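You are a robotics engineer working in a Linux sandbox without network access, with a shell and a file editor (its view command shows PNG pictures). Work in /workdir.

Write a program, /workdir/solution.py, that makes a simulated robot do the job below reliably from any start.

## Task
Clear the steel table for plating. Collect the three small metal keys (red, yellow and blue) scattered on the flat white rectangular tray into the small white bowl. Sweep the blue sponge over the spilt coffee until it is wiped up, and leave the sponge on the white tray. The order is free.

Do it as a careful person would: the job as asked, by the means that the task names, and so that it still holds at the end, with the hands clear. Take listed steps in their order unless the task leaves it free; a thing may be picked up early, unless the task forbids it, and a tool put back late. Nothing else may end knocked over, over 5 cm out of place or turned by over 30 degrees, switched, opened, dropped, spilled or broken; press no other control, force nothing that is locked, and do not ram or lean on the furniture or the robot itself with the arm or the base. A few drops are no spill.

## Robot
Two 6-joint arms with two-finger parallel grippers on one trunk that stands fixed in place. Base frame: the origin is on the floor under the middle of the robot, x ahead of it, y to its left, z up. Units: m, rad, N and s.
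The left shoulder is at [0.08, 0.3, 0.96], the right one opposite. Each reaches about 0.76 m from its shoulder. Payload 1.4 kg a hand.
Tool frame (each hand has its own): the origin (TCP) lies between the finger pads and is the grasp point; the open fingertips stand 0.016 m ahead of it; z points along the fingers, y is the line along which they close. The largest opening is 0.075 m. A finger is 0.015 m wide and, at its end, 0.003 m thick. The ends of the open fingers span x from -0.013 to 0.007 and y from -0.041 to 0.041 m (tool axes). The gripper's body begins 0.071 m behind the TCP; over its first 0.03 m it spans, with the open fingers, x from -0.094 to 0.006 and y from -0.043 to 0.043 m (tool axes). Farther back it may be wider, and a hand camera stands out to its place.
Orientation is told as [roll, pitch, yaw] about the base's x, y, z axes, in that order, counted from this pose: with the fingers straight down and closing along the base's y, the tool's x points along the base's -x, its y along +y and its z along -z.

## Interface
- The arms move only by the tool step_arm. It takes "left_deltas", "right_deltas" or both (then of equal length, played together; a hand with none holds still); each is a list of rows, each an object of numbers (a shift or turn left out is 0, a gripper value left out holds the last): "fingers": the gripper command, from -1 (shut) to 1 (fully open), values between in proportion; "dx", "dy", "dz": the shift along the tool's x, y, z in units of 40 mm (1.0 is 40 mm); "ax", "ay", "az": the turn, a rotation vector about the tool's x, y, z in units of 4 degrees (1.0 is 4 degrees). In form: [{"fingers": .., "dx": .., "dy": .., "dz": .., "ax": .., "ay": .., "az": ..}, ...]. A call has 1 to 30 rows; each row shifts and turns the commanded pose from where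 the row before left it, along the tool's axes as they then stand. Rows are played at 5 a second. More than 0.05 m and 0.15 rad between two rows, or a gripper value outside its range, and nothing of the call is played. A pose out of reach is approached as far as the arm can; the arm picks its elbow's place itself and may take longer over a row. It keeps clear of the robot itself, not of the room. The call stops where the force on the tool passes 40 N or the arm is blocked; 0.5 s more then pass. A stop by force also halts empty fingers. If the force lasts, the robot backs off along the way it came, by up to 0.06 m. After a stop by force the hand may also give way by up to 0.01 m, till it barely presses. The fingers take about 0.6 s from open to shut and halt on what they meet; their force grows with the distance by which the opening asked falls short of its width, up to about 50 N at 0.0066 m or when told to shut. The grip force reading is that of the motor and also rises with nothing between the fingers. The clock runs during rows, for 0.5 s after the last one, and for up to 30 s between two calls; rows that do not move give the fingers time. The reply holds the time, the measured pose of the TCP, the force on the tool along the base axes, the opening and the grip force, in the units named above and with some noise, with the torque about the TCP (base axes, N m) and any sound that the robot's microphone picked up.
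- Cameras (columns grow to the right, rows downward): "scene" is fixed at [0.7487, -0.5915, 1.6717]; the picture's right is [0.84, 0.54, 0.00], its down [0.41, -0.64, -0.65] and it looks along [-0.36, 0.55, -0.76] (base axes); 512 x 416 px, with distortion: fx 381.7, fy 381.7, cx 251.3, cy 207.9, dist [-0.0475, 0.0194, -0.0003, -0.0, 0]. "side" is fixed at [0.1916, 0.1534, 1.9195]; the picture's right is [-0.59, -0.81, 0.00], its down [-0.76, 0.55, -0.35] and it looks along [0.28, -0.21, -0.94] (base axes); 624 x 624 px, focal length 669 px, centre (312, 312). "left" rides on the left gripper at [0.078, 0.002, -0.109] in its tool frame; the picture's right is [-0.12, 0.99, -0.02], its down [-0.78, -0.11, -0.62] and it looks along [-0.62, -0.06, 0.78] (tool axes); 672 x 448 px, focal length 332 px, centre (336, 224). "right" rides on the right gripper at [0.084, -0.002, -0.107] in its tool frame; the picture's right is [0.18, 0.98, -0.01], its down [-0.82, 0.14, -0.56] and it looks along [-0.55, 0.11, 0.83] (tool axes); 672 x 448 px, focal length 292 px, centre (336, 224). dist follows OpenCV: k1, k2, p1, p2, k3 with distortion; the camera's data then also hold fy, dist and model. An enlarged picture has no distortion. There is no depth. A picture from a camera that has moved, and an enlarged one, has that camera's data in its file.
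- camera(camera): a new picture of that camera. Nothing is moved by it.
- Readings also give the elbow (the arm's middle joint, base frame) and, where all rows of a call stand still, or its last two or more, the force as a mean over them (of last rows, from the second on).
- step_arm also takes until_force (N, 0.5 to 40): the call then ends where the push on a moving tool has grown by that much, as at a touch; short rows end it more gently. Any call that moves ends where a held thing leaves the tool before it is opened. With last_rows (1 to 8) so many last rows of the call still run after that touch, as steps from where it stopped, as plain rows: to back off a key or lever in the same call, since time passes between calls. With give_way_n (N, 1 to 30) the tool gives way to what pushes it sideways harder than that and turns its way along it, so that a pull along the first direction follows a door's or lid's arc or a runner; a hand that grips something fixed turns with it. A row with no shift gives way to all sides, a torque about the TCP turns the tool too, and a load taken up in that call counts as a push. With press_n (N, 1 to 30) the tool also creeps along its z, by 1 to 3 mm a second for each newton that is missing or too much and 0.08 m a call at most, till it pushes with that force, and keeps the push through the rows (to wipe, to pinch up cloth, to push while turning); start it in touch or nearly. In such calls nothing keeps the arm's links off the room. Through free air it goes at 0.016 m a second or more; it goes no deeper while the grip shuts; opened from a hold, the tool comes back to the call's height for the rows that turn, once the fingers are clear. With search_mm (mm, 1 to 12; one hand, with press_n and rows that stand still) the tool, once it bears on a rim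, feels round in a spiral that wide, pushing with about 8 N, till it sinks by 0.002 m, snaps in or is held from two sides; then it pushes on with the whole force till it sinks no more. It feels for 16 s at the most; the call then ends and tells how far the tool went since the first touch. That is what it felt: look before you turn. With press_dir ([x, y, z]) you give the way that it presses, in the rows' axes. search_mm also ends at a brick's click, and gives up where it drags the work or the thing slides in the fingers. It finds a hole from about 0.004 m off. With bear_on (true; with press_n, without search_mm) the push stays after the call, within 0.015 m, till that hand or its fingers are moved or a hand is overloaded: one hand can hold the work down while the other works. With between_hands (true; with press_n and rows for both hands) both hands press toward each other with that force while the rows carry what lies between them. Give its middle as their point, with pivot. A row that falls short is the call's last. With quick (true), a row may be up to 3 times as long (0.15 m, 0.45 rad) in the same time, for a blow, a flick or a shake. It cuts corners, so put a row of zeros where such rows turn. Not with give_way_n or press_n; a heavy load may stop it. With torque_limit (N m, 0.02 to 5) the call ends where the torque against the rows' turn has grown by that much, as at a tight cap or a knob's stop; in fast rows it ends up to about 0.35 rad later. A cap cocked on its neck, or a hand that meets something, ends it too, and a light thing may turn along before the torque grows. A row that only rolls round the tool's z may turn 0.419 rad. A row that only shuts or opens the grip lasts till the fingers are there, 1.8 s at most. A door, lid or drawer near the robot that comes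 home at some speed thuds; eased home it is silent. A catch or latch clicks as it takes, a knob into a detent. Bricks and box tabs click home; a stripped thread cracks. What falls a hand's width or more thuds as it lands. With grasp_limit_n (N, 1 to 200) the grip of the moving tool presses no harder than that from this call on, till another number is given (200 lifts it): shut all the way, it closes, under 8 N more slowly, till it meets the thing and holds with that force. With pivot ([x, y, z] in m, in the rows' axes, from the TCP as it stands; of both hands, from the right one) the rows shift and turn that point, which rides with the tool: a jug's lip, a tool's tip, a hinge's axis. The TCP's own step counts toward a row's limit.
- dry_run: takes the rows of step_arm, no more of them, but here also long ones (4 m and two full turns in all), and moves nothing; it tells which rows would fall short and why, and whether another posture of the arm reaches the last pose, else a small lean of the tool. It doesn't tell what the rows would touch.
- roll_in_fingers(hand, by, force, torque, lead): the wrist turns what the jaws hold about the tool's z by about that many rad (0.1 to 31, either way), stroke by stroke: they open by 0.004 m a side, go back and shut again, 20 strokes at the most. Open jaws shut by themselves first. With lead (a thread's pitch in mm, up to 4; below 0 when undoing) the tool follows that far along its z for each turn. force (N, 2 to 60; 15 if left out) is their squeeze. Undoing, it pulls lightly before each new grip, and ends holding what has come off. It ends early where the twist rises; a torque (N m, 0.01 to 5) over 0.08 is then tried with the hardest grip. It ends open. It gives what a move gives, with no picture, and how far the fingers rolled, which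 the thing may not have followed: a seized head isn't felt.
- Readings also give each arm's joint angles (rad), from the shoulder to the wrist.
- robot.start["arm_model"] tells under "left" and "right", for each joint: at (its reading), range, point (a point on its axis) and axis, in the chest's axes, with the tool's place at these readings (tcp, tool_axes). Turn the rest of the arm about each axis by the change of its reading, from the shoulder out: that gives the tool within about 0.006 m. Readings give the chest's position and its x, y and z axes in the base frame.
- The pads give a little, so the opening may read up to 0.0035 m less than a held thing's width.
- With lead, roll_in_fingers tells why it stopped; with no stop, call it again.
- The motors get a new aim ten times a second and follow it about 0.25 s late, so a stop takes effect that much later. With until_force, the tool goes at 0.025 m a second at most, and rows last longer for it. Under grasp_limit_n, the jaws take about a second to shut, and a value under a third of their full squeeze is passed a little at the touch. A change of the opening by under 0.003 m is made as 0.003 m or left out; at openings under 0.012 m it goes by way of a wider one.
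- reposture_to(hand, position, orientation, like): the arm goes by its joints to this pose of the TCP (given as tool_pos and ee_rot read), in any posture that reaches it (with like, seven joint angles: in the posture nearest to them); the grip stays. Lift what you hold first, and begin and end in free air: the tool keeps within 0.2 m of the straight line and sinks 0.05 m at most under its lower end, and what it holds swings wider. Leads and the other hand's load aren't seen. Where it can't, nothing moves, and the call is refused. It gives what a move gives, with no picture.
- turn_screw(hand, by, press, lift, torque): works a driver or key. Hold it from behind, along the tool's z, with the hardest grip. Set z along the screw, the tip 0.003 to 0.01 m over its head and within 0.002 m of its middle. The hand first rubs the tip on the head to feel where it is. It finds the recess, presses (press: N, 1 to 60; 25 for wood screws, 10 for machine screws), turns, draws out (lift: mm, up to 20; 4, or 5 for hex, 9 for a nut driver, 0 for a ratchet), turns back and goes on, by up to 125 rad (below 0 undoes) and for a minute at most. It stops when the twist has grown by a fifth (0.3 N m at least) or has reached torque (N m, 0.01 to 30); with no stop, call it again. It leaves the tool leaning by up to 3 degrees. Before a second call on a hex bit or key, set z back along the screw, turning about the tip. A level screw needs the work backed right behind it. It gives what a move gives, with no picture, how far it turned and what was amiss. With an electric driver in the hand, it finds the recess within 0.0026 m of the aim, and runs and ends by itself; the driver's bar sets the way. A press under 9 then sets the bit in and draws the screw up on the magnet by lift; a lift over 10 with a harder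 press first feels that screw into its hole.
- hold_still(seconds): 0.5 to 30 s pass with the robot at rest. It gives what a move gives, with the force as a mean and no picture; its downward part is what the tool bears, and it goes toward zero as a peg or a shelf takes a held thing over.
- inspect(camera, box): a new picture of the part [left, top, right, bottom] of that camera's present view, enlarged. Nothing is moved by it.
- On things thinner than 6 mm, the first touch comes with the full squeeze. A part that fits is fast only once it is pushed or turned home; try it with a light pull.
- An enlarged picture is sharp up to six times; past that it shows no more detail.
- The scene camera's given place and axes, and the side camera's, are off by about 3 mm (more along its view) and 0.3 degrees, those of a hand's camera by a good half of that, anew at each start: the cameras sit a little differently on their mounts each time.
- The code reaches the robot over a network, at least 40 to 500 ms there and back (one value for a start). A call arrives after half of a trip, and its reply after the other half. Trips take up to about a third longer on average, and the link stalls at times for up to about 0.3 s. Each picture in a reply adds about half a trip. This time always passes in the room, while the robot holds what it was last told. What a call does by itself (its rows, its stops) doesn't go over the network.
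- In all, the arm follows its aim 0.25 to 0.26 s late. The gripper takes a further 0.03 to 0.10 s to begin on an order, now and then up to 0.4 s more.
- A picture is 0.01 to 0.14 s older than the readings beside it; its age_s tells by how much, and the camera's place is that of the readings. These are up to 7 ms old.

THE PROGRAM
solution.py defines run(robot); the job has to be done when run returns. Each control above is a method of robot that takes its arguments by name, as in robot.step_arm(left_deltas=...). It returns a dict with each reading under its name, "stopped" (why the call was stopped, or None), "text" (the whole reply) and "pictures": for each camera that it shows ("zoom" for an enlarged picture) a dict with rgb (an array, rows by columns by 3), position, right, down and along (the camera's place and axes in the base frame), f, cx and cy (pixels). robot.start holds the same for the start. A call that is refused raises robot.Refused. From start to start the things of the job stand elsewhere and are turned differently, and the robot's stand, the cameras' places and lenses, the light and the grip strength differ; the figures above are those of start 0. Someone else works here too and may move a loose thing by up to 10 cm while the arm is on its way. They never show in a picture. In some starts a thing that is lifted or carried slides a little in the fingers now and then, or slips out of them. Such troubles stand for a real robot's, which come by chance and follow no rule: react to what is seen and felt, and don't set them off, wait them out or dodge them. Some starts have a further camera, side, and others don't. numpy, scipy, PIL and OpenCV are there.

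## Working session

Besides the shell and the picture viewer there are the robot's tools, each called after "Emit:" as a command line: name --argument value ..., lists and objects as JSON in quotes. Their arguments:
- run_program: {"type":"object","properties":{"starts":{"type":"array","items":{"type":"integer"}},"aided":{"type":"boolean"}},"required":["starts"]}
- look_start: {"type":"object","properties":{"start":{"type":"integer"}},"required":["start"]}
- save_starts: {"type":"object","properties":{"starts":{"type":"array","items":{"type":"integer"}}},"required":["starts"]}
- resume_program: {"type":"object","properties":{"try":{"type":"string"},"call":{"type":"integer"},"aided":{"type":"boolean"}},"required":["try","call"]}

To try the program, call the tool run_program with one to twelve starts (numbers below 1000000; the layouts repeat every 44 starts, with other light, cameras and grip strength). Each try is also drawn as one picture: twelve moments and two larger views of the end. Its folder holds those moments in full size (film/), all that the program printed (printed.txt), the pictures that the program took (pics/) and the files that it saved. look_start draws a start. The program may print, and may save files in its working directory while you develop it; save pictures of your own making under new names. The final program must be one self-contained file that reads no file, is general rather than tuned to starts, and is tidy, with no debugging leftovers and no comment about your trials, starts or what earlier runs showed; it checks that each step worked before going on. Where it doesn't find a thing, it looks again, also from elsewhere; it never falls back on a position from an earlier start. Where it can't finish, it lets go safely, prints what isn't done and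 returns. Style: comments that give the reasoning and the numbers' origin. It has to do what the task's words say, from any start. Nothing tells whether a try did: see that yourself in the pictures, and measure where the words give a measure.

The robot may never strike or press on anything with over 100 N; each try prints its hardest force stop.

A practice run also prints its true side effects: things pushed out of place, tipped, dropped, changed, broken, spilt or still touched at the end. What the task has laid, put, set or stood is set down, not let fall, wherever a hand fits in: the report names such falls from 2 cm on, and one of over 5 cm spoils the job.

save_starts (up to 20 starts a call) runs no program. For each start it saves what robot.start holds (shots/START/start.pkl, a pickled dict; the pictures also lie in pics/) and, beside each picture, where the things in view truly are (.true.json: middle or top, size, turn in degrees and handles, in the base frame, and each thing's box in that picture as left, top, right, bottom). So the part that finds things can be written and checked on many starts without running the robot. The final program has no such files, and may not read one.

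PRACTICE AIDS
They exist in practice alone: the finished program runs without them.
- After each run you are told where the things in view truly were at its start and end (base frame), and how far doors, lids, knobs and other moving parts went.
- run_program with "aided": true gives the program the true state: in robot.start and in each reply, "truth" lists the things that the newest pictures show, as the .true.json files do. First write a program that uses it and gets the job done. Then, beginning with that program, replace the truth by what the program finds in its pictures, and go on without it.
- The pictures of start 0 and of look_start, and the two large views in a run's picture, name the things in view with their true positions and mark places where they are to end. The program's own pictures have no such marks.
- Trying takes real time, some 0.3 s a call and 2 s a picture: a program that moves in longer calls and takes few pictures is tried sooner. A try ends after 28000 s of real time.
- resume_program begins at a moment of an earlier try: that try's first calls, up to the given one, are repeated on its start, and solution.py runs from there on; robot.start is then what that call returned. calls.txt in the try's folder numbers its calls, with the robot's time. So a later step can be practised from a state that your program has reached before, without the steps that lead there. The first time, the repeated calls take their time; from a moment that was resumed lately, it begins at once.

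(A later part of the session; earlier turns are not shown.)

Emit:
run_program --starts '[20,133989,58653,348586,283278,668708,23400,331383,630001,509174,163600,371993]'

```text
start 20: the simulator could not run this start; take another

start 133989: the program ran to its end; ended at 299 s after 150 calls; force stops 0; side effects: none; picture: runs/036_start133989/film.png
truly, at the start (base frame, m): van key middle [0.568, -0.025, 0.88], turned 77.0 degrees; soup bowl middle [0.528, -0.284, 0.9], turned -29.0 degrees; gas key middle [0.51, -0.095, 0.88], turned 175.0 degrees; gate key middle [0.567, -0.108, 0.88], turned -5.0 degrees; blue sponge middle [0.603, 0.313, 0.889]; flat white tray middle [0.569, -0.051, 0.878], turned -4.0 degrees; spoon middle [0.464, -0.203, 0.703], turned -93.0 degrees; spoon middle [0.512, -0.206, 0.703], turned -96.0 degrees; plating table left drawer middle [0.542, -0.214, 0.733], slid to 0.0786 (shut 0.0, open 0.4); spoon middle [0.563, -0.208, 0.703], turned -95.0 degrees; dinner plate middle [0.618, -0.475, 0.887], turned -149.0 degrees; dinner plate middle [0.618, -0.475, 0.893], turned -149.0 degrees; dinner plate middle [0.618, -0.475, 0.88], turned -149.0 degrees; dinner plate middle [0.618, -0.475, 0.9], turned -149.0 degrees; dinner plate middle [0.618, -0.475, 0.906], turned -149.0 degrees; dinner plate middle [0.618, -0.475, 0.913], turned -149.0 degrees
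truly, at the end (base frame, m): van key middle [0.53, -0.283, 0.905], turned 91.0 degrees; soup bowl middle [0.528, -0.284, 0.9], turned -29.0 degrees; gas key middle [0.52, -0.283, 0.888], turned 88.0 degrees; gate key middle [0.528, -0.279, 0.896], turned -85.0 degrees; blue sponge middle [0.576, -0.056, 0.893]; flat white tray middle [0.574, -0.053, 0.878], turned -3.0 degrees; spoon middle [0.464, -0.203, 0.703], turned -93.0 degrees; dinner plate middle [0.618, -0.475, 0.913], turned -149.0 degrees; dinner plate middle [0.618, -0.475, 0.906], turned -149.0 degrees; plating table left drawer middle [0.542, -0.214, 0.733], slid to 0.0786 (shut 0.0, open 0.4); dinner plate middle [0.618, -0.475, 0.9], turned -149.0 degrees; spoon middle [0.512, -0.206, 0.703], turned -96.0 degrees; dinner plate middle [0.618, -0.475, 0.893], turned -149.0 degrees; dinner plate middle [0.618, -0.475, 0.887], turned -149.0 degrees; dinner plate middle [0.618, -0.475, 0.88], turned -149.0 degrees; spoon middle [0.563, -0.208, 0.703], turned -95.0 degrees
truly, parts that move: plating table left drawer slides from 0 (shut) to 400 (open) mm: 78.6 at the start, 78.6 to 78.6 on the way, 78.6 at the end
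Done.

start 58653: the program ran to its end; ended at 278 s after 146 calls; force stops 0; side effects: none; picture: runs/036_start58653/film.png
truly, at the start (base frame, m): van key middle [0.647, -0.034, 0.88], turned -142.0 degrees; soup bowl middle [0.739, -0.336, 0.9], turned -106.0 degrees; gas key middle [0.58, -0.096, 0.88], turned -38.0 degrees; gate key middle [0.622, -0.119, 0.88], turned -6.0 degrees; blue sponge middle [0.545, 0.217, 0.89]; flat white tray middle [0.645, -0.05, 0.878], turned -5.0 degrees; spoon middle [0.49, -0.305, 0.703], turned -95.0 degrees; plating table left drawer middle [0.52, -0.313, 0.734], slid to 0.0485 (shut 0.0, open 0.4); spoon middle [0.541, -0.307, 0.703], turned -94.0 degrees; dinner plate middle [0.524, -0.569, 0.887], turned -81.0 degrees; dinner plate middle [0.524, -0.569, 0.881], turned -81.0 degrees; dinner plate middle [0.524, -0.569, 0.894], turned -81.0 degrees; dinner plate middle [0.524, -0.569, 0.9], turned -81.0 degrees; dinner plate middle [0.524, -0.569, 0.907], turned -81.0 degrees; dinner plate middle [0.524, -0.569, 0.913], turned -81.0 degrees; onion middle [0.432, 0.495, 0.537], turned -132.0 degrees
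truly, at the end (base frame, m): van key middle [0.738, -0.333, 0.911], turned -161.0 degrees; soup bowl middle [0.739, -0.336, 0.9], turned -106.0 degrees; gas key middle [0.744, -0.343, 0.897], turned -98.0 degrees; gate key middle [0.746, -0.336, 0.888], turned -95.0 degrees; blue sponge middle [0.64, 0.001, 0.894]; flat white tray middle [0.646, -0.046, 0.878], turned -5.0 degrees; spoon middle [0.442, -0.303, 0.703], turned -93.0 degrees; plating table left drawer middle [0.52, -0.313, 0.734], slid to 0.0485 (shut 0.0, open 0.4); dinner plate middle [0.524, -0.569, 0.913], turned -81.0 degrees; spoon middle [0.49, -0.305, 0.703], turned -95.0 degrees; dinner plate middle [0.524, -0.569, 0.907], turned -81.0 degrees; dinner plate middle [0.524, -0.569, 0.9], turned -81.0 degrees; dinner plate middle [0.524, -0.569, 0.894], turned -81.0 degrees; dinner plate middle [0.524, -0.569, 0.887], turned -81.0 degrees; dinner plate middle [0.524, -0.569, 0.881], turned -81.0 degrees
truly, parts that move: plating table left drawer slides from 0 (shut) to 400 (open) mm: 48.5 at the start, 48.5 to 48.5 on the way, 48.5 at the end
Done.

start 348586: the program ran to its end; ended at 315 s after 155 calls; force stops 0; side effects: none; picture: runs/036_start348586/film.png
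truly, at the start (base frame, m): van key middle [0.462, -0.117, 0.889], turned 18.0 degrees; soup bowl middle [0.555, -0.293, 0.909], turned 90.0 degrees; gas key middle [0.406, -0.072, 0.889], turned 8.0 degrees; gate key middle [0.447, -0.021, 0.889], turned -116.0 degrees; blue sponge middle [0.476, 0.3, 0.898]; flat white tray middle [0.479, -0.036, 0.886], turned 2.0 degrees; spoon middle [0.377, -0.225, 0.712], turned -89.0 degrees; spoon middle [0.424, -0.224, 0.712], turned -92.0 degrees; plating table left drawer middle [0.455, -0.23, 0.742], slid to 0.0771 (shut 0.0, open 0.4); spoon middle [0.475, -0.222, 0.712], turned -90.0 degrees; dinner plate middle [0.486, -0.501, 0.889], turned -58.0 degrees; dinner plate middle [0.486, -0.501, 0.896], turned -58.0 degrees; dinner plate middle [0.486, -0.501, 0.902], turned -58.0 degrees; dinner plate middle [0.486, -0.501, 0.909], turned -58.0 degrees; dinner plate middle [0.486, -0.501, 0.915], turned -58.0 degrees; dinner plate middle [0.486, -0.501, 0.922], turned -58.0 degrees
truly, at the end (base frame, m): van key middle [0.563, -0.292, 0.897], turned -84.0 degrees; soup bowl middle [0.555, -0.293, 0.909], turned 90.0 degrees; gas key middle [0.543, -0.291, 0.913], turned 3.0 degrees; gate key middle [0.559, -0.297, 0.905], turned -88.0 degrees; blue sponge middle [0.481, -0.041, 0.902]; flat white tray middle [0.48, -0.039, 0.886], turned 2.0 degrees; dinner plate middle [0.486, -0.501, 0.922], turned -58.0 degrees; dinner plate middle [0.486, -0.501, 0.915], turned -58.0 degrees; dinner plate middle [0.486, -0.501, 0.909], turned -58.0 degrees; dinner plate middle [0.486, -0.501, 0.902], turned -58.0 degrees; dinner plate middle [0.486, -0.501, 0.896], turned -58.0 degrees; dinner plate middle [0.486, -0.501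, 0.889], turned -58.0 degrees; spoon middle [0.377, -0.225, 0.712], turned -89.0 degrees; plating table left drawer middle [0.455, -0.23, 0.742], slid to 0.0771 (shut 0.0, open 0.4); spoon middle [0.424, -0.224, 0.712], turned -92.0 degrees
truly, parts that move: plating table left drawer slides from 0 (shut) to 400 (open) mm: 77.1 at the start, 77.1 to 77.1 on the way, 77.1 at the end
Done.

start 283278: the program ran to its end; ended at 395 s after 174 calls; force stops 0; side effects: none; picture: runs/036_start283278/film.png
truly, at the start (base frame, m): van key middle [0.643, -0.042, 0.885], turned 25.0 degrees; soup bowl middle [0.723, -0.205, 0.905], turned -77.0 degrees; gas key middle [0.697, -0.049, 0.885], turned 7.0 degrees; gate key middle [0.658, 0.052, 0.885], turned -135.0 degrees; blue sponge middle [0.493, 0.304, 0.894]; flat white tray middle [0.689, 0.018, 0.882], turned 14.0 degrees; spoon middle [0.508, -0.219, 0.707], turned -89.0 degrees; plating table left drawer middle [0.538, -0.224, 0.738], slid to 0.0344 (shut 0.0, open 0.4); dinner plate middle [0.558, -0.468, 0.885], turned -80.0 degrees; dinner plate middle [0.558, -0.468, 0.892], turned -80.0 degrees; dinner plate middle [0.558, -0.468, 0.898], turned -80.0 degrees; dinner plate middle [0.558, -0.468, 0.905], turned -80.0 degrees; dinner plate middle [0.558, -0.468, 0.911], turned -80.0 degrees; dinner plate middle [0.558, -0.468, 0.917], turned -80.0 degrees
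truly, at the end (base frame, m): van key middle [0.721, -0.198, 0.893], turned 8.0 degrees; soup bowl middle [0.723, -0.205, 0.905], turned -77.0 degrees; gas key middle [0.732, -0.205, 0.915], turned 8.0 degrees; gate key middle [0.729, -0.203, 0.901], turned -82.0 degrees; blue sponge middle [0.674, 0.068, 0.898]; flat white tray middle [0.695, 0.022, 0.882], turned 14.0 degrees; dinner plate middle [0.558, -0.468, 0.917], turned -80.0 degrees; dinner plate middle [0.558, -0.468, 0.911], turned -80.0 degrees; dinner plate middle [0.558, -0.468, 0.905], turned -80.0 degrees; dinner plate middle [0.558, -0.468, 0.898], turned -80.0 degrees; dinner plate middle [0.558, -0.468, 0.892], turned -80.0 degrees; dinner plate middle [0.558, -0.468, 0.885], turned -80.0 degrees; spoon middle [0.46, -0.223, 0.707], turned -86.0 degrees; plating table left drawer middle [0.538, -0.224, 0.738], slid to 0.0344 (shut 0.0, open 0.4); spoon middle [0.508, -0.219, 0.707], turned -89.0 degrees
truly, parts that move: plating table left drawer slides from 0 (shut) to 400 (open) mm: 34.4 at the start, 34.4 to 34.4 on the way, 34.4 at the end
Done.

start 668708: the program ran to its end; ended at 269 s after 151 calls; force stops 0; side effects: none; picture: runs/036_start668708/film.png
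truly, at the start (base frame, m): van key middle [0.522, -0.016, 0.896], turned 18.0 degrees; soup bowl middle [0.496, -0.163, 0.916], turned -156.0 degrees; gas key middle [0.473, -0.007, 0.896], turned 26.0 degrees; gate key middle [0.49, 0.085, 0.896], turned 15.0 degrees; blue sponge middle [0.464, 0.34, 0.905]; flat white tray middle [0.523, 0.061, 0.894], turned 9.0 degrees; dinner plate middle [0.563, -0.408, 0.896], turned -116.0 degrees; dinner plate middle [0.563, -0.408, 0.903], turned -116.0 degrees; dinner plate middle [0.563, -0.408, 0.909], turned -116.0 degrees; dinner plate middle [0.563, -0.408, 0.916], turned -116.0 degrees; dinner plate middle [0.563, -0.408, 0.922], turned -116.0 degrees; dinner plate middle [0.563, -0.408, 0.929], turned -116.0 degrees; plating table left drawer middle [0.57, -0.182, 0.749], slid to 0.0 (shut 0.0, open 0.4)
truly, at the end (base frame, m): van key middle [0.494, -0.159, 0.92], turned 44.0 degrees; soup bowl middle [0.496, -0.163, 0.916], turned -156.0 degrees; gas key middle [0.498, -0.159, 0.911], turned 42.0 degrees; gate key middle [0.499, -0.165, 0.903], turned 44.0 degrees; blue sponge middle [0.531, 0.064, 0.909]; flat white tray middle [0.529, 0.061, 0.894], turned 9.0 degrees; dinner plate middle [0.563, -0.408, 0.929], turned -116.0 degrees; dinner plate middle [0.563, -0.408, 0.922], turned -116.0 degrees; dinner plate middle [0.563, -0.408, 0.916], turned -116.0 degrees; dinner plate middle [0.563, -0.408, 0.909], turned -116.0 degrees; dinner plate middle [0.563, -0.408, 0.903], turned -116.0 degrees; dinner plate middle [0.563, -0.408, 0.896], turned -116.0 degrees; plating table left drawer middle [0.57, -0.182, 0.749], slid to 0.0 (shut 0.0, open 0.4)
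truly, parts that move: plating table left drawer slides from 0 (shut) to 400 (open) mm: 0 at the start, 0 to 0 on the way, 0 at the end
Done.

start 23400: the program ran to its end; ended at 329 s after 166 calls; force stops 0; side effects: none; picture: runs/036_start23400/film.png
truly, at the start (base frame, m): van key middle [0.449, -0.075, 0.88], turned -173.0 degrees; soup bowl middle [0.413, -0.329, 0.9], turned -109.0 degrees; gas key middle [0.404, -0.152, 0.88], turned 161.0 degrees; gate key middle [0.454, -0.182, 0.88], turned -14.0 degrees; blue sponge middle [0.515, 0.264, 0.889]; flat white tray middle [0.472, -0.106, 0.878], turned -7.0 degrees; dinner plate middle [0.508, -0.596, 0.913], turned -146.0 degrees; dinner plate middle [0.508, -0.596, 0.906], turned -146.0 degrees; dinner plate middle [0.508, -0.596, 0.9], turned -146.0 degrees; dinner plate middle [0.508, -0.596, 0.893], turned -146.0 degrees; dinner plate middle [0.508, -0.596, 0.887], turned -146.0 degrees; dinner plate middle [0.508, -0.596, 0.88], turned -146.0 degrees
truly, at the end (base frame, m): van key middle [0.419, -0.328, 0.904], turned 84.0 degrees; soup bowl middle [0.413, -0.329, 0.9], turned -109.0 degrees; gas key middle [0.406, -0.329, 0.888], turned 83.0 degrees; gate key middle [0.414, -0.33, 0.896], turned -95.0 degrees; blue sponge middle [0.488, -0.111, 0.893]; flat white tray middle [0.488, -0.11, 0.878], turned -6.0 degrees; dinner plate middle [0.508, -0.596, 0.913], turned -146.0 degrees; dinner plate middle [0.508, -0.596, 0.906], turned -146.0 degrees; dinner plate middle [0.508, -0.596, 0.9], turned -146.0 degrees; dinner plate middle [0.508, -0.596, 0.893], turned -146.0 degrees; dinner plate middle [0.508, -0.596, 0.887], turned -146.0 degrees; dinner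 plate middle [0.508, -0.596, 0.88], turned -146.0 degrees; plating table left drawer middle [0.51, -0.269, 0.733], slid to 0.0 (shut 0.0, open 0.4)
truly, parts that move: plating table left drawer slides from 0 (shut) to 400 (open) mm: 0 at the start, 0 to 0 on the way, 0 at the end
Done.

start 331383: the program ran to its end; ended at 299 s after 150 calls; force stops 0; side effects: none; picture: runs/036_start331383/film.png
truly, at the start (base frame, m): van key middle [0.53, -0.184, 0.897], turned -15.0 degrees; soup bowl middle [0.645, -0.443, 0.916], turned 174.0 degrees; gas key middle [0.495, -0.147, 0.897], turned -23.0 degrees; gate key middle [0.564, -0.067, 0.897], turned 37.0 degrees; blue sponge middle [0.536, 0.176, 0.906]; flat white tray middle [0.561, -0.114, 0.894], turned -21.0 degrees; spoon middle [0.38, -0.333, 0.719], turned -96.0 degrees; plating table left drawer middle [0.456, -0.348, 0.75], slid to 0.0701 (shut 0.0, open 0.4); spoon middle [0.427, -0.338, 0.719], turned -99.0 degrees; spoon middle [0.478, -0.343, 0.719], turned -97.0 degrees; dinner plate middle [0.51, -0.66, 0.897], turned -72.0 degrees; dinner plate middle [0.51, -0.66, 0.903], turned -72.0 degrees; dinner plate middle [0.51, -0.66, 0.91], turned -72.0 degrees; dinner plate middle [0.51, -0.66, 0.916], turned -72.0 degrees; dinner plate middle [0.51, -0.66, 0.923], turned -72.0 degrees; dinner plate middle [0.51, -0.66, 0.929], turned -72.0 degrees
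truly, at the end (base frame, m): van key middle [0.651, -0.446, 0.913], turned -103.0 degrees; soup bowl middle [0.645, -0.443, 0.916], turned 174.0 degrees; gas key middle [0.653, -0.444, 0.904], turned -100.0 degrees; gate key middle [0.644, -0.446, 0.922], turned 77.0 degrees; blue sponge middle [0.574, -0.085, 0.91]; flat white tray middle [0.572, -0.115, 0.894], turned -19.0 degrees; plating table left drawer middle [0.456, -0.348, 0.75], slid to 0.0701 (shut 0.0, open 0.4); spoon middle [0.38, -0.333, 0.719], turned -96.0 degrees; spoon middle [0.427, -0.338, 0.719], turned -99.0 degrees; dinner plate middle [0.51, -0.66, 0.929], turned -72.0 degrees; dinner plate middle [0.51, -0.66, 0.923], turned -72.0 degrees; dinner plate middle [0.51, -0.66, 0.916], turned -72.0 degrees; dinner plate middle [0.51, -0.66, 0.91], turned -72.0 degrees; dinner plate middle [0.51, -0.66, 0.903], turned -72.0 degrees; dinner plate middle [0.51, -0.66, 0.897], turned -72.0 degrees
truly, parts that move: plating table left drawer slides from 0 (shut) to 400 (open) mm: 70.1 at the start, 70.1 to 70.1 on the way, 70.1 at the end
Done.

start 630001: the program ran to its end; ended at 332 s after 162 calls; force stops 0; side effects: none; picture: runs/036_start630001/film.png
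truly, at the start (base frame, m): van key middle [0.568, -0.025, 0.881], turned 77.0 degrees; soup bowl middle [0.528, -0.284, 0.901], turned -29.0 degrees; gas key middle [0.51, -0.095, 0.881], turned 175.0 degrees; gate key middle [0.567, -0.108, 0.881], turned -5.0 degrees; blue sponge middle [0.603, 0.313, 0.891]; flat white tray middle [0.569, -0.051, 0.879], turned -4.0 degrees; spoon middle [0.477, -0.204, 0.704], turned -93.0 degrees; spoon middle [0.525, -0.207, 0.704], turned -96.0 degrees; plating table left drawer middle [0.554, -0.215, 0.735], slid to 0.066 (shut 0.0, open 0.4); spoon middle [0.575, -0.209, 0.704], turned -95.0 degrees; dinner plate middle [0.618, -0.475, 0.888], turned -149.0 degrees; dinner plate middle [0.618, -0.475, 0.882], turned -149.0 degrees; dinner plate middle [0.618, -0.475, 0.895], turned -149.0 degrees; dinner plate middle [0.618, -0.475, 0.901], turned -149.0 degrees; dinner plate middle [0.618, -0.475, 0.908], turned -149.0 degrees; dinner plate middle [0.618, -0.475, 0.914], turned -149.0 degrees
truly, at the end (base frame, m): van key middle [0.535, -0.282, 0.905], turned 91.0 degrees; soup bowl middle [0.528, -0.284, 0.901], turned -29.0 degrees; gas key middle [0.52, -0.283, 0.889], turned 90.0 degrees; gate key middle [0.528, -0.281, 0.897], turned -88.0 degrees; blue sponge middle [0.572, -0.055, 0.895]; flat white tray middle [0.57, -0.051, 0.879], turned -4.0 degrees; spoon middle [0.477, -0.204, 0.704], turned -93.0 degrees; dinner plate middle [0.618, -0.475, 0.914], turned -149.0 degrees; dinner plate middle [0.618, -0.475, 0.908], turned -149.0 degrees; dinner plate middle [0.618, -0.475, 0.901], turned -149.0 degrees; dinner plate middle [0.618, -0.475, 0.895], turned -149.0 degrees; dinner plate middle [0.618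, -0.475, 0.888], turned -149.0 degrees; dinner plate middle [0.618, -0.475, 0.882], turned -149.0 degrees; plating table left drawer middle [0.554, -0.215, 0.735], slid to 0.066 (shut 0.0, open 0.4); spoon middle [0.525, -0.207, 0.704], turned -96.0 degrees; spoon middle [0.575, -0.209, 0.704], turned -95.0 degrees
truly, parts that move: plating table left drawer slides from 0 (shut) to 400 (open) mm: 66 at the start, 66 to 66 on the way, 66 at the end
Done.

start 509174: the program ran to its end; ended at 229 s after 128 calls; force stops 0; side effects: none; picture: runs/036_start509174/film.png
truly, at the start (base frame, m): van key middle [0.59, 0.005, 0.894], turned 25.0 degrees; soup bowl middle [0.67, -0.157, 0.913], turned -77.0 degrees; gas key middle [0.644, -0.002, 0.894], turned 7.0 degrees; gate key middle [0.605, 0.099, 0.894], turned -135.0 degrees; blue sponge middle [0.44, 0.352, 0.903]; flat white tray middle [0.637, 0.066, 0.891], turned 14.0 degrees; dinner plate middle [0.506, -0.42, 0.894], turned -80.0 degrees; dinner plate middle [0.506, -0.42, 0.9], turned -80.0 degrees; dinner plate middle [0.506, -0.42, 0.907], turned -80.0 degrees; dinner plate middle [0.506, -0.42, 0.913], turned -80.0 degrees; dinner plate middle [0.506, -0.42, 0.92], turned -80.0 degrees; dinner plate middle [0.506, -0.42, 0.926], turned -80.0 degrees; plating table left drawer middle [0.52, -0.175, 0.747], slid to 0.0 (shut 0.0, open 0.4)
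truly, at the end (base frame, m): van key middle [0.668, -0.152, 0.903], turned 42.0 degrees; soup bowl middle [0.67, -0.157, 0.913], turned -77.0 degrees; gas key middle [0.678, -0.152, 0.912], turned 33.0 degrees; gate key middle [0.669, -0.16, 0.921], turned -167.0 degrees; blue sponge middle [0.629, 0.105, 0.907]; flat white tray middle [0.642, 0.069, 0.891], turned 16.0 degrees; dinner plate middle [0.506, -0.42, 0.926], turned -80.0 degrees; dinner plate middle [0.506, -0.42, 0.92], turned -80.0 degrees; dinner plate middle [0.506, -0.42, 0.913], turned -80.0 degrees; dinner plate middle [0.506, -0.42, 0.907], turned -80.0 degrees; dinner plate middle [0.506, -0.42, 0.9], turned -80.0 degrees; dinner plate middle [0.506, -0.42, 0.894], turned -80.0 degrees; plating table left drawer middle [0.52, -0.175, 0.747], slid to 0.0 (shut 0.0, open 0.4)
truly, parts that move: plating table left drawer slides from 0 (shut) to 400 (open) mm: 0 at the start, 0 to 0 on the way, 0 at the end
Done.

start 163600: the program ran to its end; ended at 291 s after 163 calls; force stops 0; side effects: none; picture: runs/036_start163600/film.png
truly, at the start (base frame, m): van key middle [0.578, 0.09, 0.88], turned 0.0 degrees; soup bowl middle [0.567, -0.168, 0.899], turned -2.0 degrees; gas key middle [0.626, 0.035, 0.88], turned -10.0 degrees; gate key middle [0.629, 0.142, 0.88], turned -133.0 degrees; blue sponge middle [0.487, 0.353, 0.889]; flat white tray middle [0.639, 0.102, 0.877], turned -3.0 degrees; dinner plate middle [0.581, -0.385, 0.886], turned -104.0 degrees; dinner plate middle [0.581, -0.385, 0.893], turned -104.0 degrees; dinner plate middle [0.581, -0.385, 0.88], turned -104.0 degrees; dinner plate middle [0.581, -0.385, 0.899], turned -104.0 degrees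; dinner plate middle [0.581, -0.385, 0.906], turned -104.0 degrees; dinner plate middle [0.581, -0.385, 0.912], turned -104.0 degrees; plating table left drawer middle [0.579, -0.172, 0.733], slid to 0.0 (shut 0.0, open 0.4)
truly, at the end (base frame, m): van key middle [0.562, -0.163, 0.887], turned 49.0 degrees; soup bowl middle [0.567, -0.168, 0.899], turned -2.0 degrees; gas key middle [0.561, -0.17, 0.909], turned -6.0 degrees; gate key middle [0.574, -0.17, 0.895], turned -125.0 degrees; blue sponge middle [0.586, 0.058, 0.893]; flat white tray middle [0.586, 0.052, 0.877], turned -4.0 degrees; dinner plate middle [0.581, -0.385, 0.912], turned -104.0 degrees; dinner plate middle [0.581, -0.385, 0.906], turned -104.0 degrees; dinner plate middle [0.581, -0.385, 0.899], turned -104.0 degrees; dinner plate middle [0.581, -0.385, 0.893], turned -104.0 degrees; dinner plate middle [0.581, -0.385, 0.886], turned -104.0 degrees; dinner plate middle [0.581, -0.385, 0.88], turned -104.0 degrees; plating table left drawer middle [0.579, -0.172, 0.733], slid to 0.0 (shut 0.0, open 0.4)
truly, parts that move: plating table left drawer slides from 0 (shut) to 400 (open) mm: 0 at the start, 0 to 0 on the way, 0 at the end
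Done.

start 371993: the program ran to its end; ended at 321 s after 146 calls; force stops 0; side effects: none; picture: runs/036_start371993/film.png
truly, at the start (base frame, m): van key middle [0.504, -0.199, 0.882], turned -22.0 degrees; soup bowl middle [0.461, -0.351, 0.901], turned -100.0 degrees; gas key middle [0.513, -0.102, 0.882], turned -165.0 degrees; gate key middle [0.44, -0.175, 0.882], turned 170.0 degrees; blue sponge middle [0.535, 0.232, 0.891]; flat white tray middle [0.504, -0.129, 0.879], turned -4.0 degrees; spoon middle [0.479, -0.289, 0.704], turned -96.0 degrees; plating table left drawer middle [0.508, -0.297, 0.735], slid to 0.0376 (shut 0.0, open 0.4); dinner plate middle [0.5, -0.623, 0.888], turned -83.0 degrees; dinner plate middle [0.5, -0.623, 0.882], turned -83.0 degrees; dinner plate middle [0.5, -0.623, 0.895], turned -83.0 degrees; dinner plate middle [0.5, -0.623, 0.901], turned -83.0 degrees; dinner plate middle [0.5, -0.623, 0.908], turned -83.0 degrees; dinner plate middle [0.5, -0.623, 0.914], turned -83.0 degrees; onion middle [0.438, 0.526, 0.538], turned -139.0 degrees; onion middle [0.533, 0.519, 0.538], turned -178.0 degrees
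truly, at the end (base frame, m): van key middle [0.461, -0.354, 0.898], turned -98.0 degrees; soup bowl middle [0.461, -0.351, 0.901], turned -100.0 degrees; gas key middle [0.465, -0.352, 0.906], turned 84.0 degrees; gate key middle [0.454, -0.351, 0.889], turned 86.0 degrees; blue sponge middle [0.519, -0.134, 0.895]; flat white tray middle [0.518, -0.132, 0.879], turned -4.0 degrees; spoon middle [0.431, -0.286, 0.704], turned -94.0 degrees; plating table left drawer middle [0.508, -0.297, 0.735], slid to 0.0376 (shut 0.0, open 0.4); spoon middle [0.479, -0.289, 0.704], turned -96.0 degrees; dinner plate middle [0.5, -0.623, 0.914], turned -83.0 degrees; dinner plate middle [0.5, -0.623, 0.908], turned -83.0 degrees; dinner plate middle [0.5, -0.623, 0.901], turned -83.0 degrees; dinner plate middle [0.5, -0.623, 0.895], turned -83.0 degrees; dinner plate middle [0.5, -0.623, 0.888], turned -83.0 degrees; dinner plate middle [0.5, -0.623, 0.882], turned -83.0 degrees
truly, parts that move: plating table left drawer slides from 0 (shut) to 400 (open) mm: 37.6 at the start, 37.6 to 37.6 on the way, 37.6 at the end
Done.
```

```bash
cd /workdir; ls runs | grep '^036'; cat dev/verify.py; cd dev; PYTHONPATH=.:$PYTHONPATH python verify.py $(ls ../runs | grep '^036' | grep -v 'start20$')
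```

```text
036_start133989
036_start163600
036_start23400
036_start283278
036_start331383
036_start348586
036_start371993
036_start509174
036_start58653
036_start630001
036_start668708
# per try: coffee before | after (fixed camera) | after (hand) | the same, brown enhanced | bowl | tray
from t1 import *
import json,glob,os
S=int(os.environ.get("S",150))
def pic(f):
    d=json.load(open(f[:-4]+'.json')); d['rgb']=cv2.imread(f)[...,::-1].copy(); p=Picture(f.split('_')[-1][:-4],d,white_of(d['rgb'])); p.raw=d['rgb']; return p
def top(p,c): v=TopView(p,c,.085,.001); return cv2.resize(v.of(p.raw),(S,S)),v.clear.mean()
def sq(im):
    h,w=im.shape[:2]; m=min(h,w); return cv2.resize(im[(h-m)//2:(h+m)//2,(w-m)//2:(w+m)//2],(S,S),interpolation=cv2.INTER_AREA)
rows=[]
for run in sys.argv[1:]:
    D='/workdir/runs/'+run+'/pics/'; F=sorted(glob.glob(D+'*.png'),key=lambda f:int(f.split('/')[-1].split('_')[0]))
    first=[pic(f) for f in F[:18] if 'left' not in f and 'right' not in f]; c=None
    for k in range(len(F)-1,18,-1):
        if ('left' in F[k] or 'right' in F[k]) and 'zoom' in F[k-1]:
            for j in (k-1,k-2):
                if 'zoom' not in F[j] or c is not None: continue
                z=pic(F[j]); hh,ww=z.clear.shape; d=z.R@np.r_[(np.array([ww,hh])/2-z.centre)/z.f,1]; at=z.p+d*(.88-z.p[2])/d[2]
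                for q in first[::-1]:
                    st=[x for x in stains(q,at,.09) if length(x.mean(0)-at)<.035 and len(x)>400]
                    if st: c=st[0].mean(0); ims=[top(q,c)[0],top(z,at)[0]]; break
            if c is not None: break
    if c is None: print(run,'no coffee check found'); continue
    p=pic(F[k]); h=top(p,c)[0]; ims.append(h)
    im=cv2.GaussianBlur(h.astype(np.float32),(0,0),2.5); b=(im[...,0]-im[...,2])/(im[...,0]+im[...,2]+30); b-=np.median(b)
    ims.append(cv2.applyColorMap(np.clip(128+b/0.05*128,0,255).astype(np.uint8),cv2.COLORMAP_JET)[...,::-1])
    Z=[f for f in F[k:] if 'zoom' in f]
    ims+=[sq(pic(Z[0]).raw),sq(pic(Z[-1]).raw)] if Z else [0*h,0*h]
    r=np.ascontiguousarray(np.hstack(ims)); cv2.putText(r,run.split('start')[1],(3,16),0,.6,(255,0,255),2); rows.append(r)
if len(rows)>6:
    rows+=[0*rows[0]]*(len(rows)%2); n=len(rows)//2; im=np.hstack([np.vstack(rows[:n]),np.vstack(rows[n:])])
else: im=np.vstack(rows)
cv2.imwrite('/workdir/view/z.png',im[...,::-1])
```

```bash
cd /workdir; ls runs/036_start163600 runs/036_start163600/film; ls runs/036_start163600/pics | head -80; cat runs/036_start163600/printed.txt | tail -40; cat dev/pv.py
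```

```text
runs/036_start163600:
calls.txt
film
film.png
pics
printed.txt
solution.py

runs/036_start163600/film:
00_0s.png
01_15s.png
02_35s.png
03_53s.png
04_75s.png
05_91s.png
06_116s.png
07_145s.png
08_174s.png
09_208s.png
10_262s.png
11_291s.png
000_left.json
000_left.png
000_right.json
000_right.png
000_scene.json
000_scene.png
000_side.json
000_side.png
004_scene.json
004_scene.png
005_zoom.json
005_zoom.png
007_scene.json
007_scene.png
008_zoom.json
008_zoom.png
009_zoom.json
009_zoom.png
010_zoom.json
010_zoom.png
011_scene.json
011_scene.png
012_zoom.json
012_zoom.png
013_scene.json
013_scene.png
014_zoom.json
014_zoom.png
015_zoom.json
015_zoom.png
016_zoom.json
016_zoom.png
017_zoom.json
017_zoom.png
020_zoom.json
020_zoom.png
021_left.json
021_left.png
023_left.json
023_left.png
034_left.json
034_left.png
035_zoom.json
035_zoom.png
042_left.json
042_left.png
045_zoom.json
045_zoom.png
046_left.json
046_left.png
048_left.json
048_left.png
058_left.json
058_left.png
064_left.json
064_left.png
067_zoom.json
067_zoom.png
068_left.json
068_left.png
070_left.json
070_left.png
079_left.json
079_left.png
085_left.json
085_left.png
088_zoom.json
088_zoom.png
089_zoom.json
089_zoom.png
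091_left.json
091_left.png
092_zoom.json
092_zoom.png
094_left.json
094_left.png
097_zoom.json
097_zoom.png
098_left.json
098_left.png
Done.
# pv.py cols width run:lo-hi,... from pics/
from t1 import *
import glob
cols,W=int(sys.argv[1]),int(sys.argv[2]); ims=[]
for a in sys.argv[3:]:
    run,_,ix=a.partition(':'); F=sorted(glob.glob('/workdir/runs/'+run+'/pics/*.png'))
    for t in ix.split(','):
        lo,_,hi=t.partition('-')
        for f in F:
            b=f.split('/')[-1]
            if int(lo)<=int(b.split('_')[0])<=int(hi or lo):
                im=cv2.resize(cv2.imread(f)[...,::-1].copy(),(W,W*3//4),interpolation=cv2.INTER_AREA); cv2.putText(im,run.split('start')[1]+':'+b[:-4],(3,14),0,.5,(255,0,255),1); ims.append(im)
mosaic(ims,cols,'z'); print(len(ims))
```

View /workdir/view/z.png

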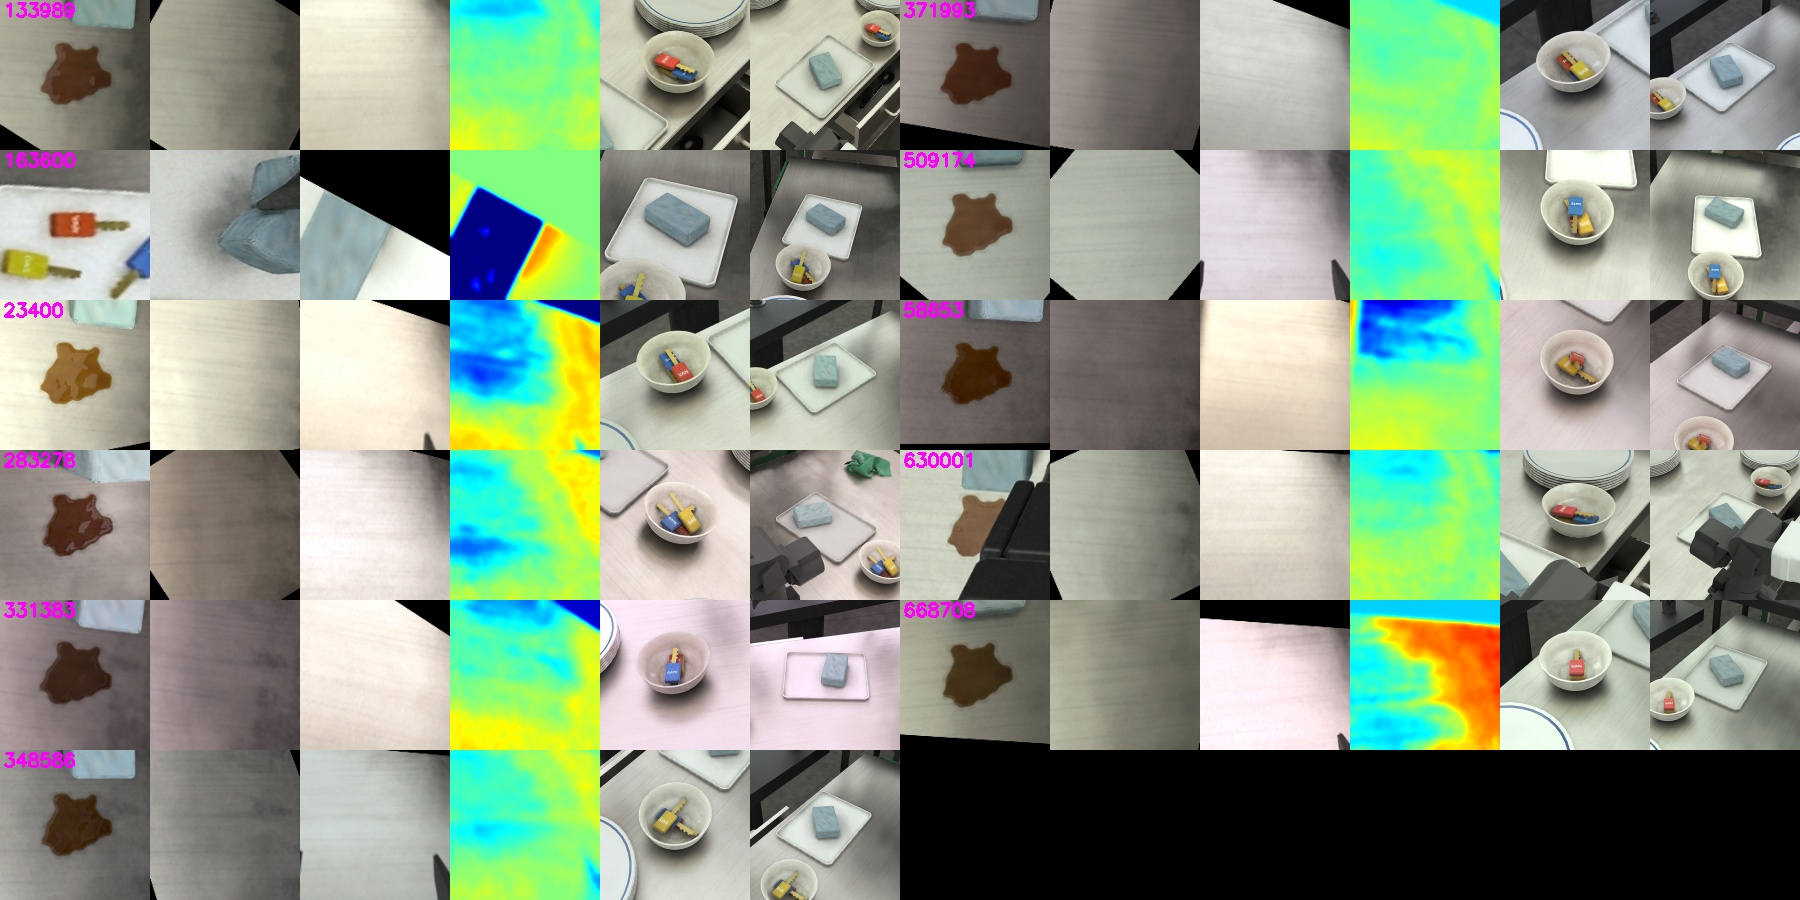

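View /workdir/runs/036_start163600/film.png

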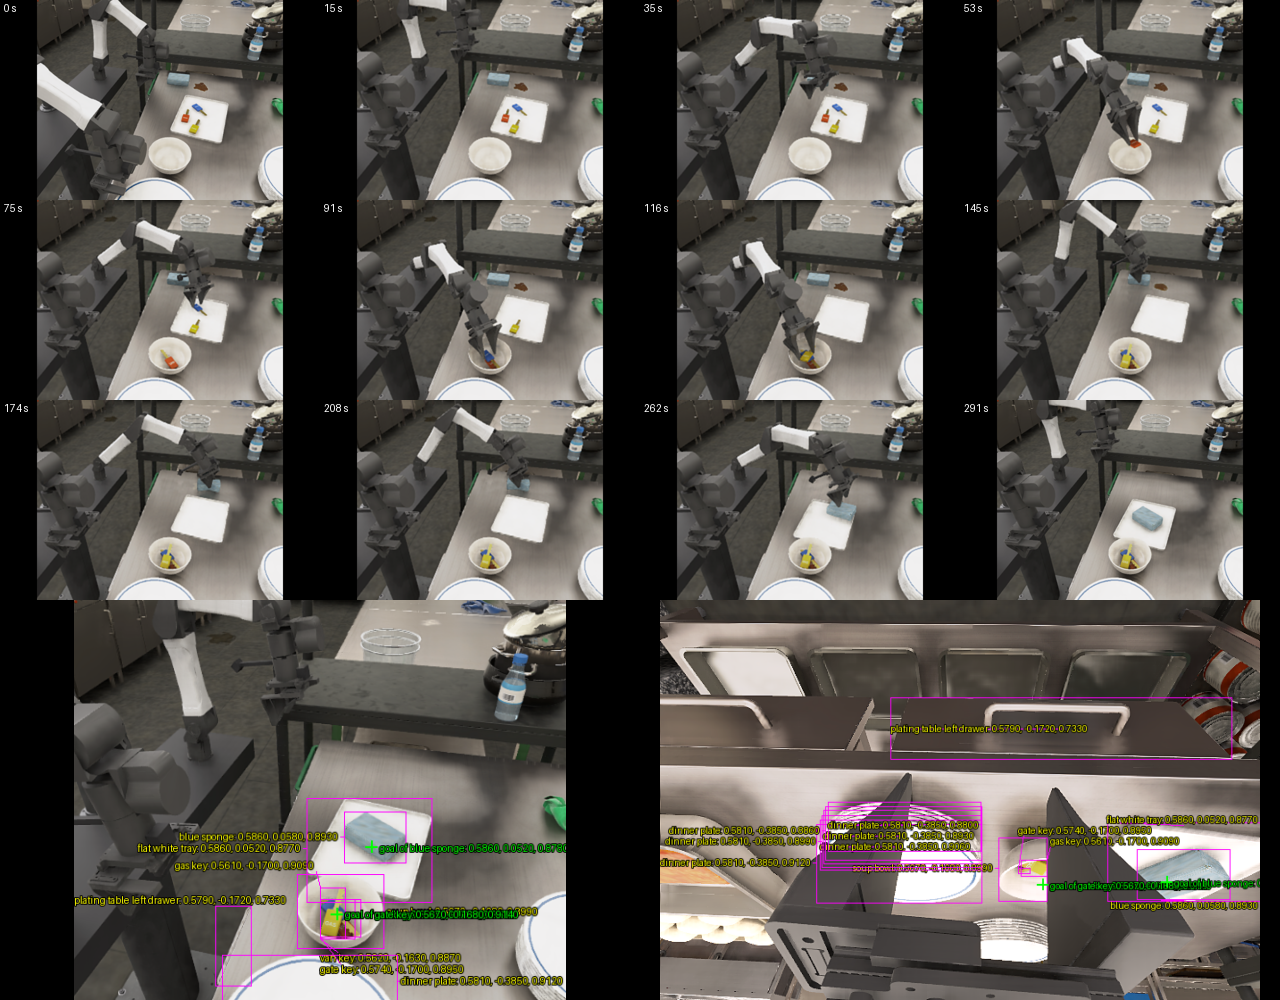

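```bash
cd /workdir/dev; PYTHONPATH=.:$PYTHONPATH python pv.py 4 440 036_start163600:85-400; ls ../runs/036_start163600/pics | grep png | tail -22 | tr '\n' ' '; echo; sed -n '95,200p' ../runs/036_start163600/calls.txt | cut -c1-200; diff ../solution.py ../runs/036_start163600/solution.py && echo same
```

```text
32
146_zoom.png 152_left.png 154_zoom.png 155_zoom.png 156_zoom.png 157_zoom.png 160_left.png 162_zoom.png 163_zoom.png 165_zoom.png 166_left.png 169_left.png 179_left.png 180_zoom.png 185_left.png 187_zoom.png 188_zoom.png 189_zoom.png 190_zoom.png 191_zoom.png 192_zoom.png 193_zoom.png 
95 166.2 s step_arm
96 167.8 s step_arm
97 169.2 s step_arm
98 173.6 s step_arm
99 178.8 s step_arm
100 180.4 s step_arm
101 182.1 s step_arm
102 183.5 s step_arm
103 190.1 s step_arm
104 191.5 s step_arm
105 193.9 s step_arm
106 195.6 s step_arm
107 197.2 s step_arm
108 198.6 s step_arm
109 203.0 s step_arm
110 208.4 s step_arm
111 210.0 s step_arm
112 211.9 s step_arm
113 213.5 s step_arm
114 217.9 s step_arm
115 223.1 s step_arm
116 224.8 s step_arm
117 225.8 s step_arm
118 229.1 s step_arm
119 229.2 s camera
120 230.5 s inspect
121 232.1 s step_arm
122 233.7 s step_arm
123 235.5 s step_arm
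124 237.7 s step_arm
125 237.8 s camera
126 242.8 s step_arm
127 242.9 s inspect
128 243.2 s inspect
129 244.5 s inspect
130 244.7 s inspect
131 248.7 s step_arm
132 248.8 s camera
133 253.0 s step_arm
134 253.1 s inspect
135 253.3 s inspect
136 258.6 s step_arm
137 258.7 s inspect
138 258.9 s camera
139 262.2 s step_arm
140 262.3 s camera
141 264.4 s step_arm
142 266.4 s step_arm
143 267.2 s step_arm
144 269.1 s step_arm
145 270.9 s step_arm
146 273.0 s step_arm
147 274.4 s step_arm
148 276.4 s step_arm
149 276.6 s camera
150 277.9 s inspect
151 279.4 s step_arm
152 280.9 s step_arm
153 282.5 s step_arm
154 284.7 s step_arm
155 284.8 s camera
156 289.8 s step_arm
157 290.0 s inspect
158 290.2 s inspect
159 290.4 s inspect
160 290.6 s inspect
161 290.8 s inspect
162 291.0 s inspect
163 291.2 s inspect
same
```

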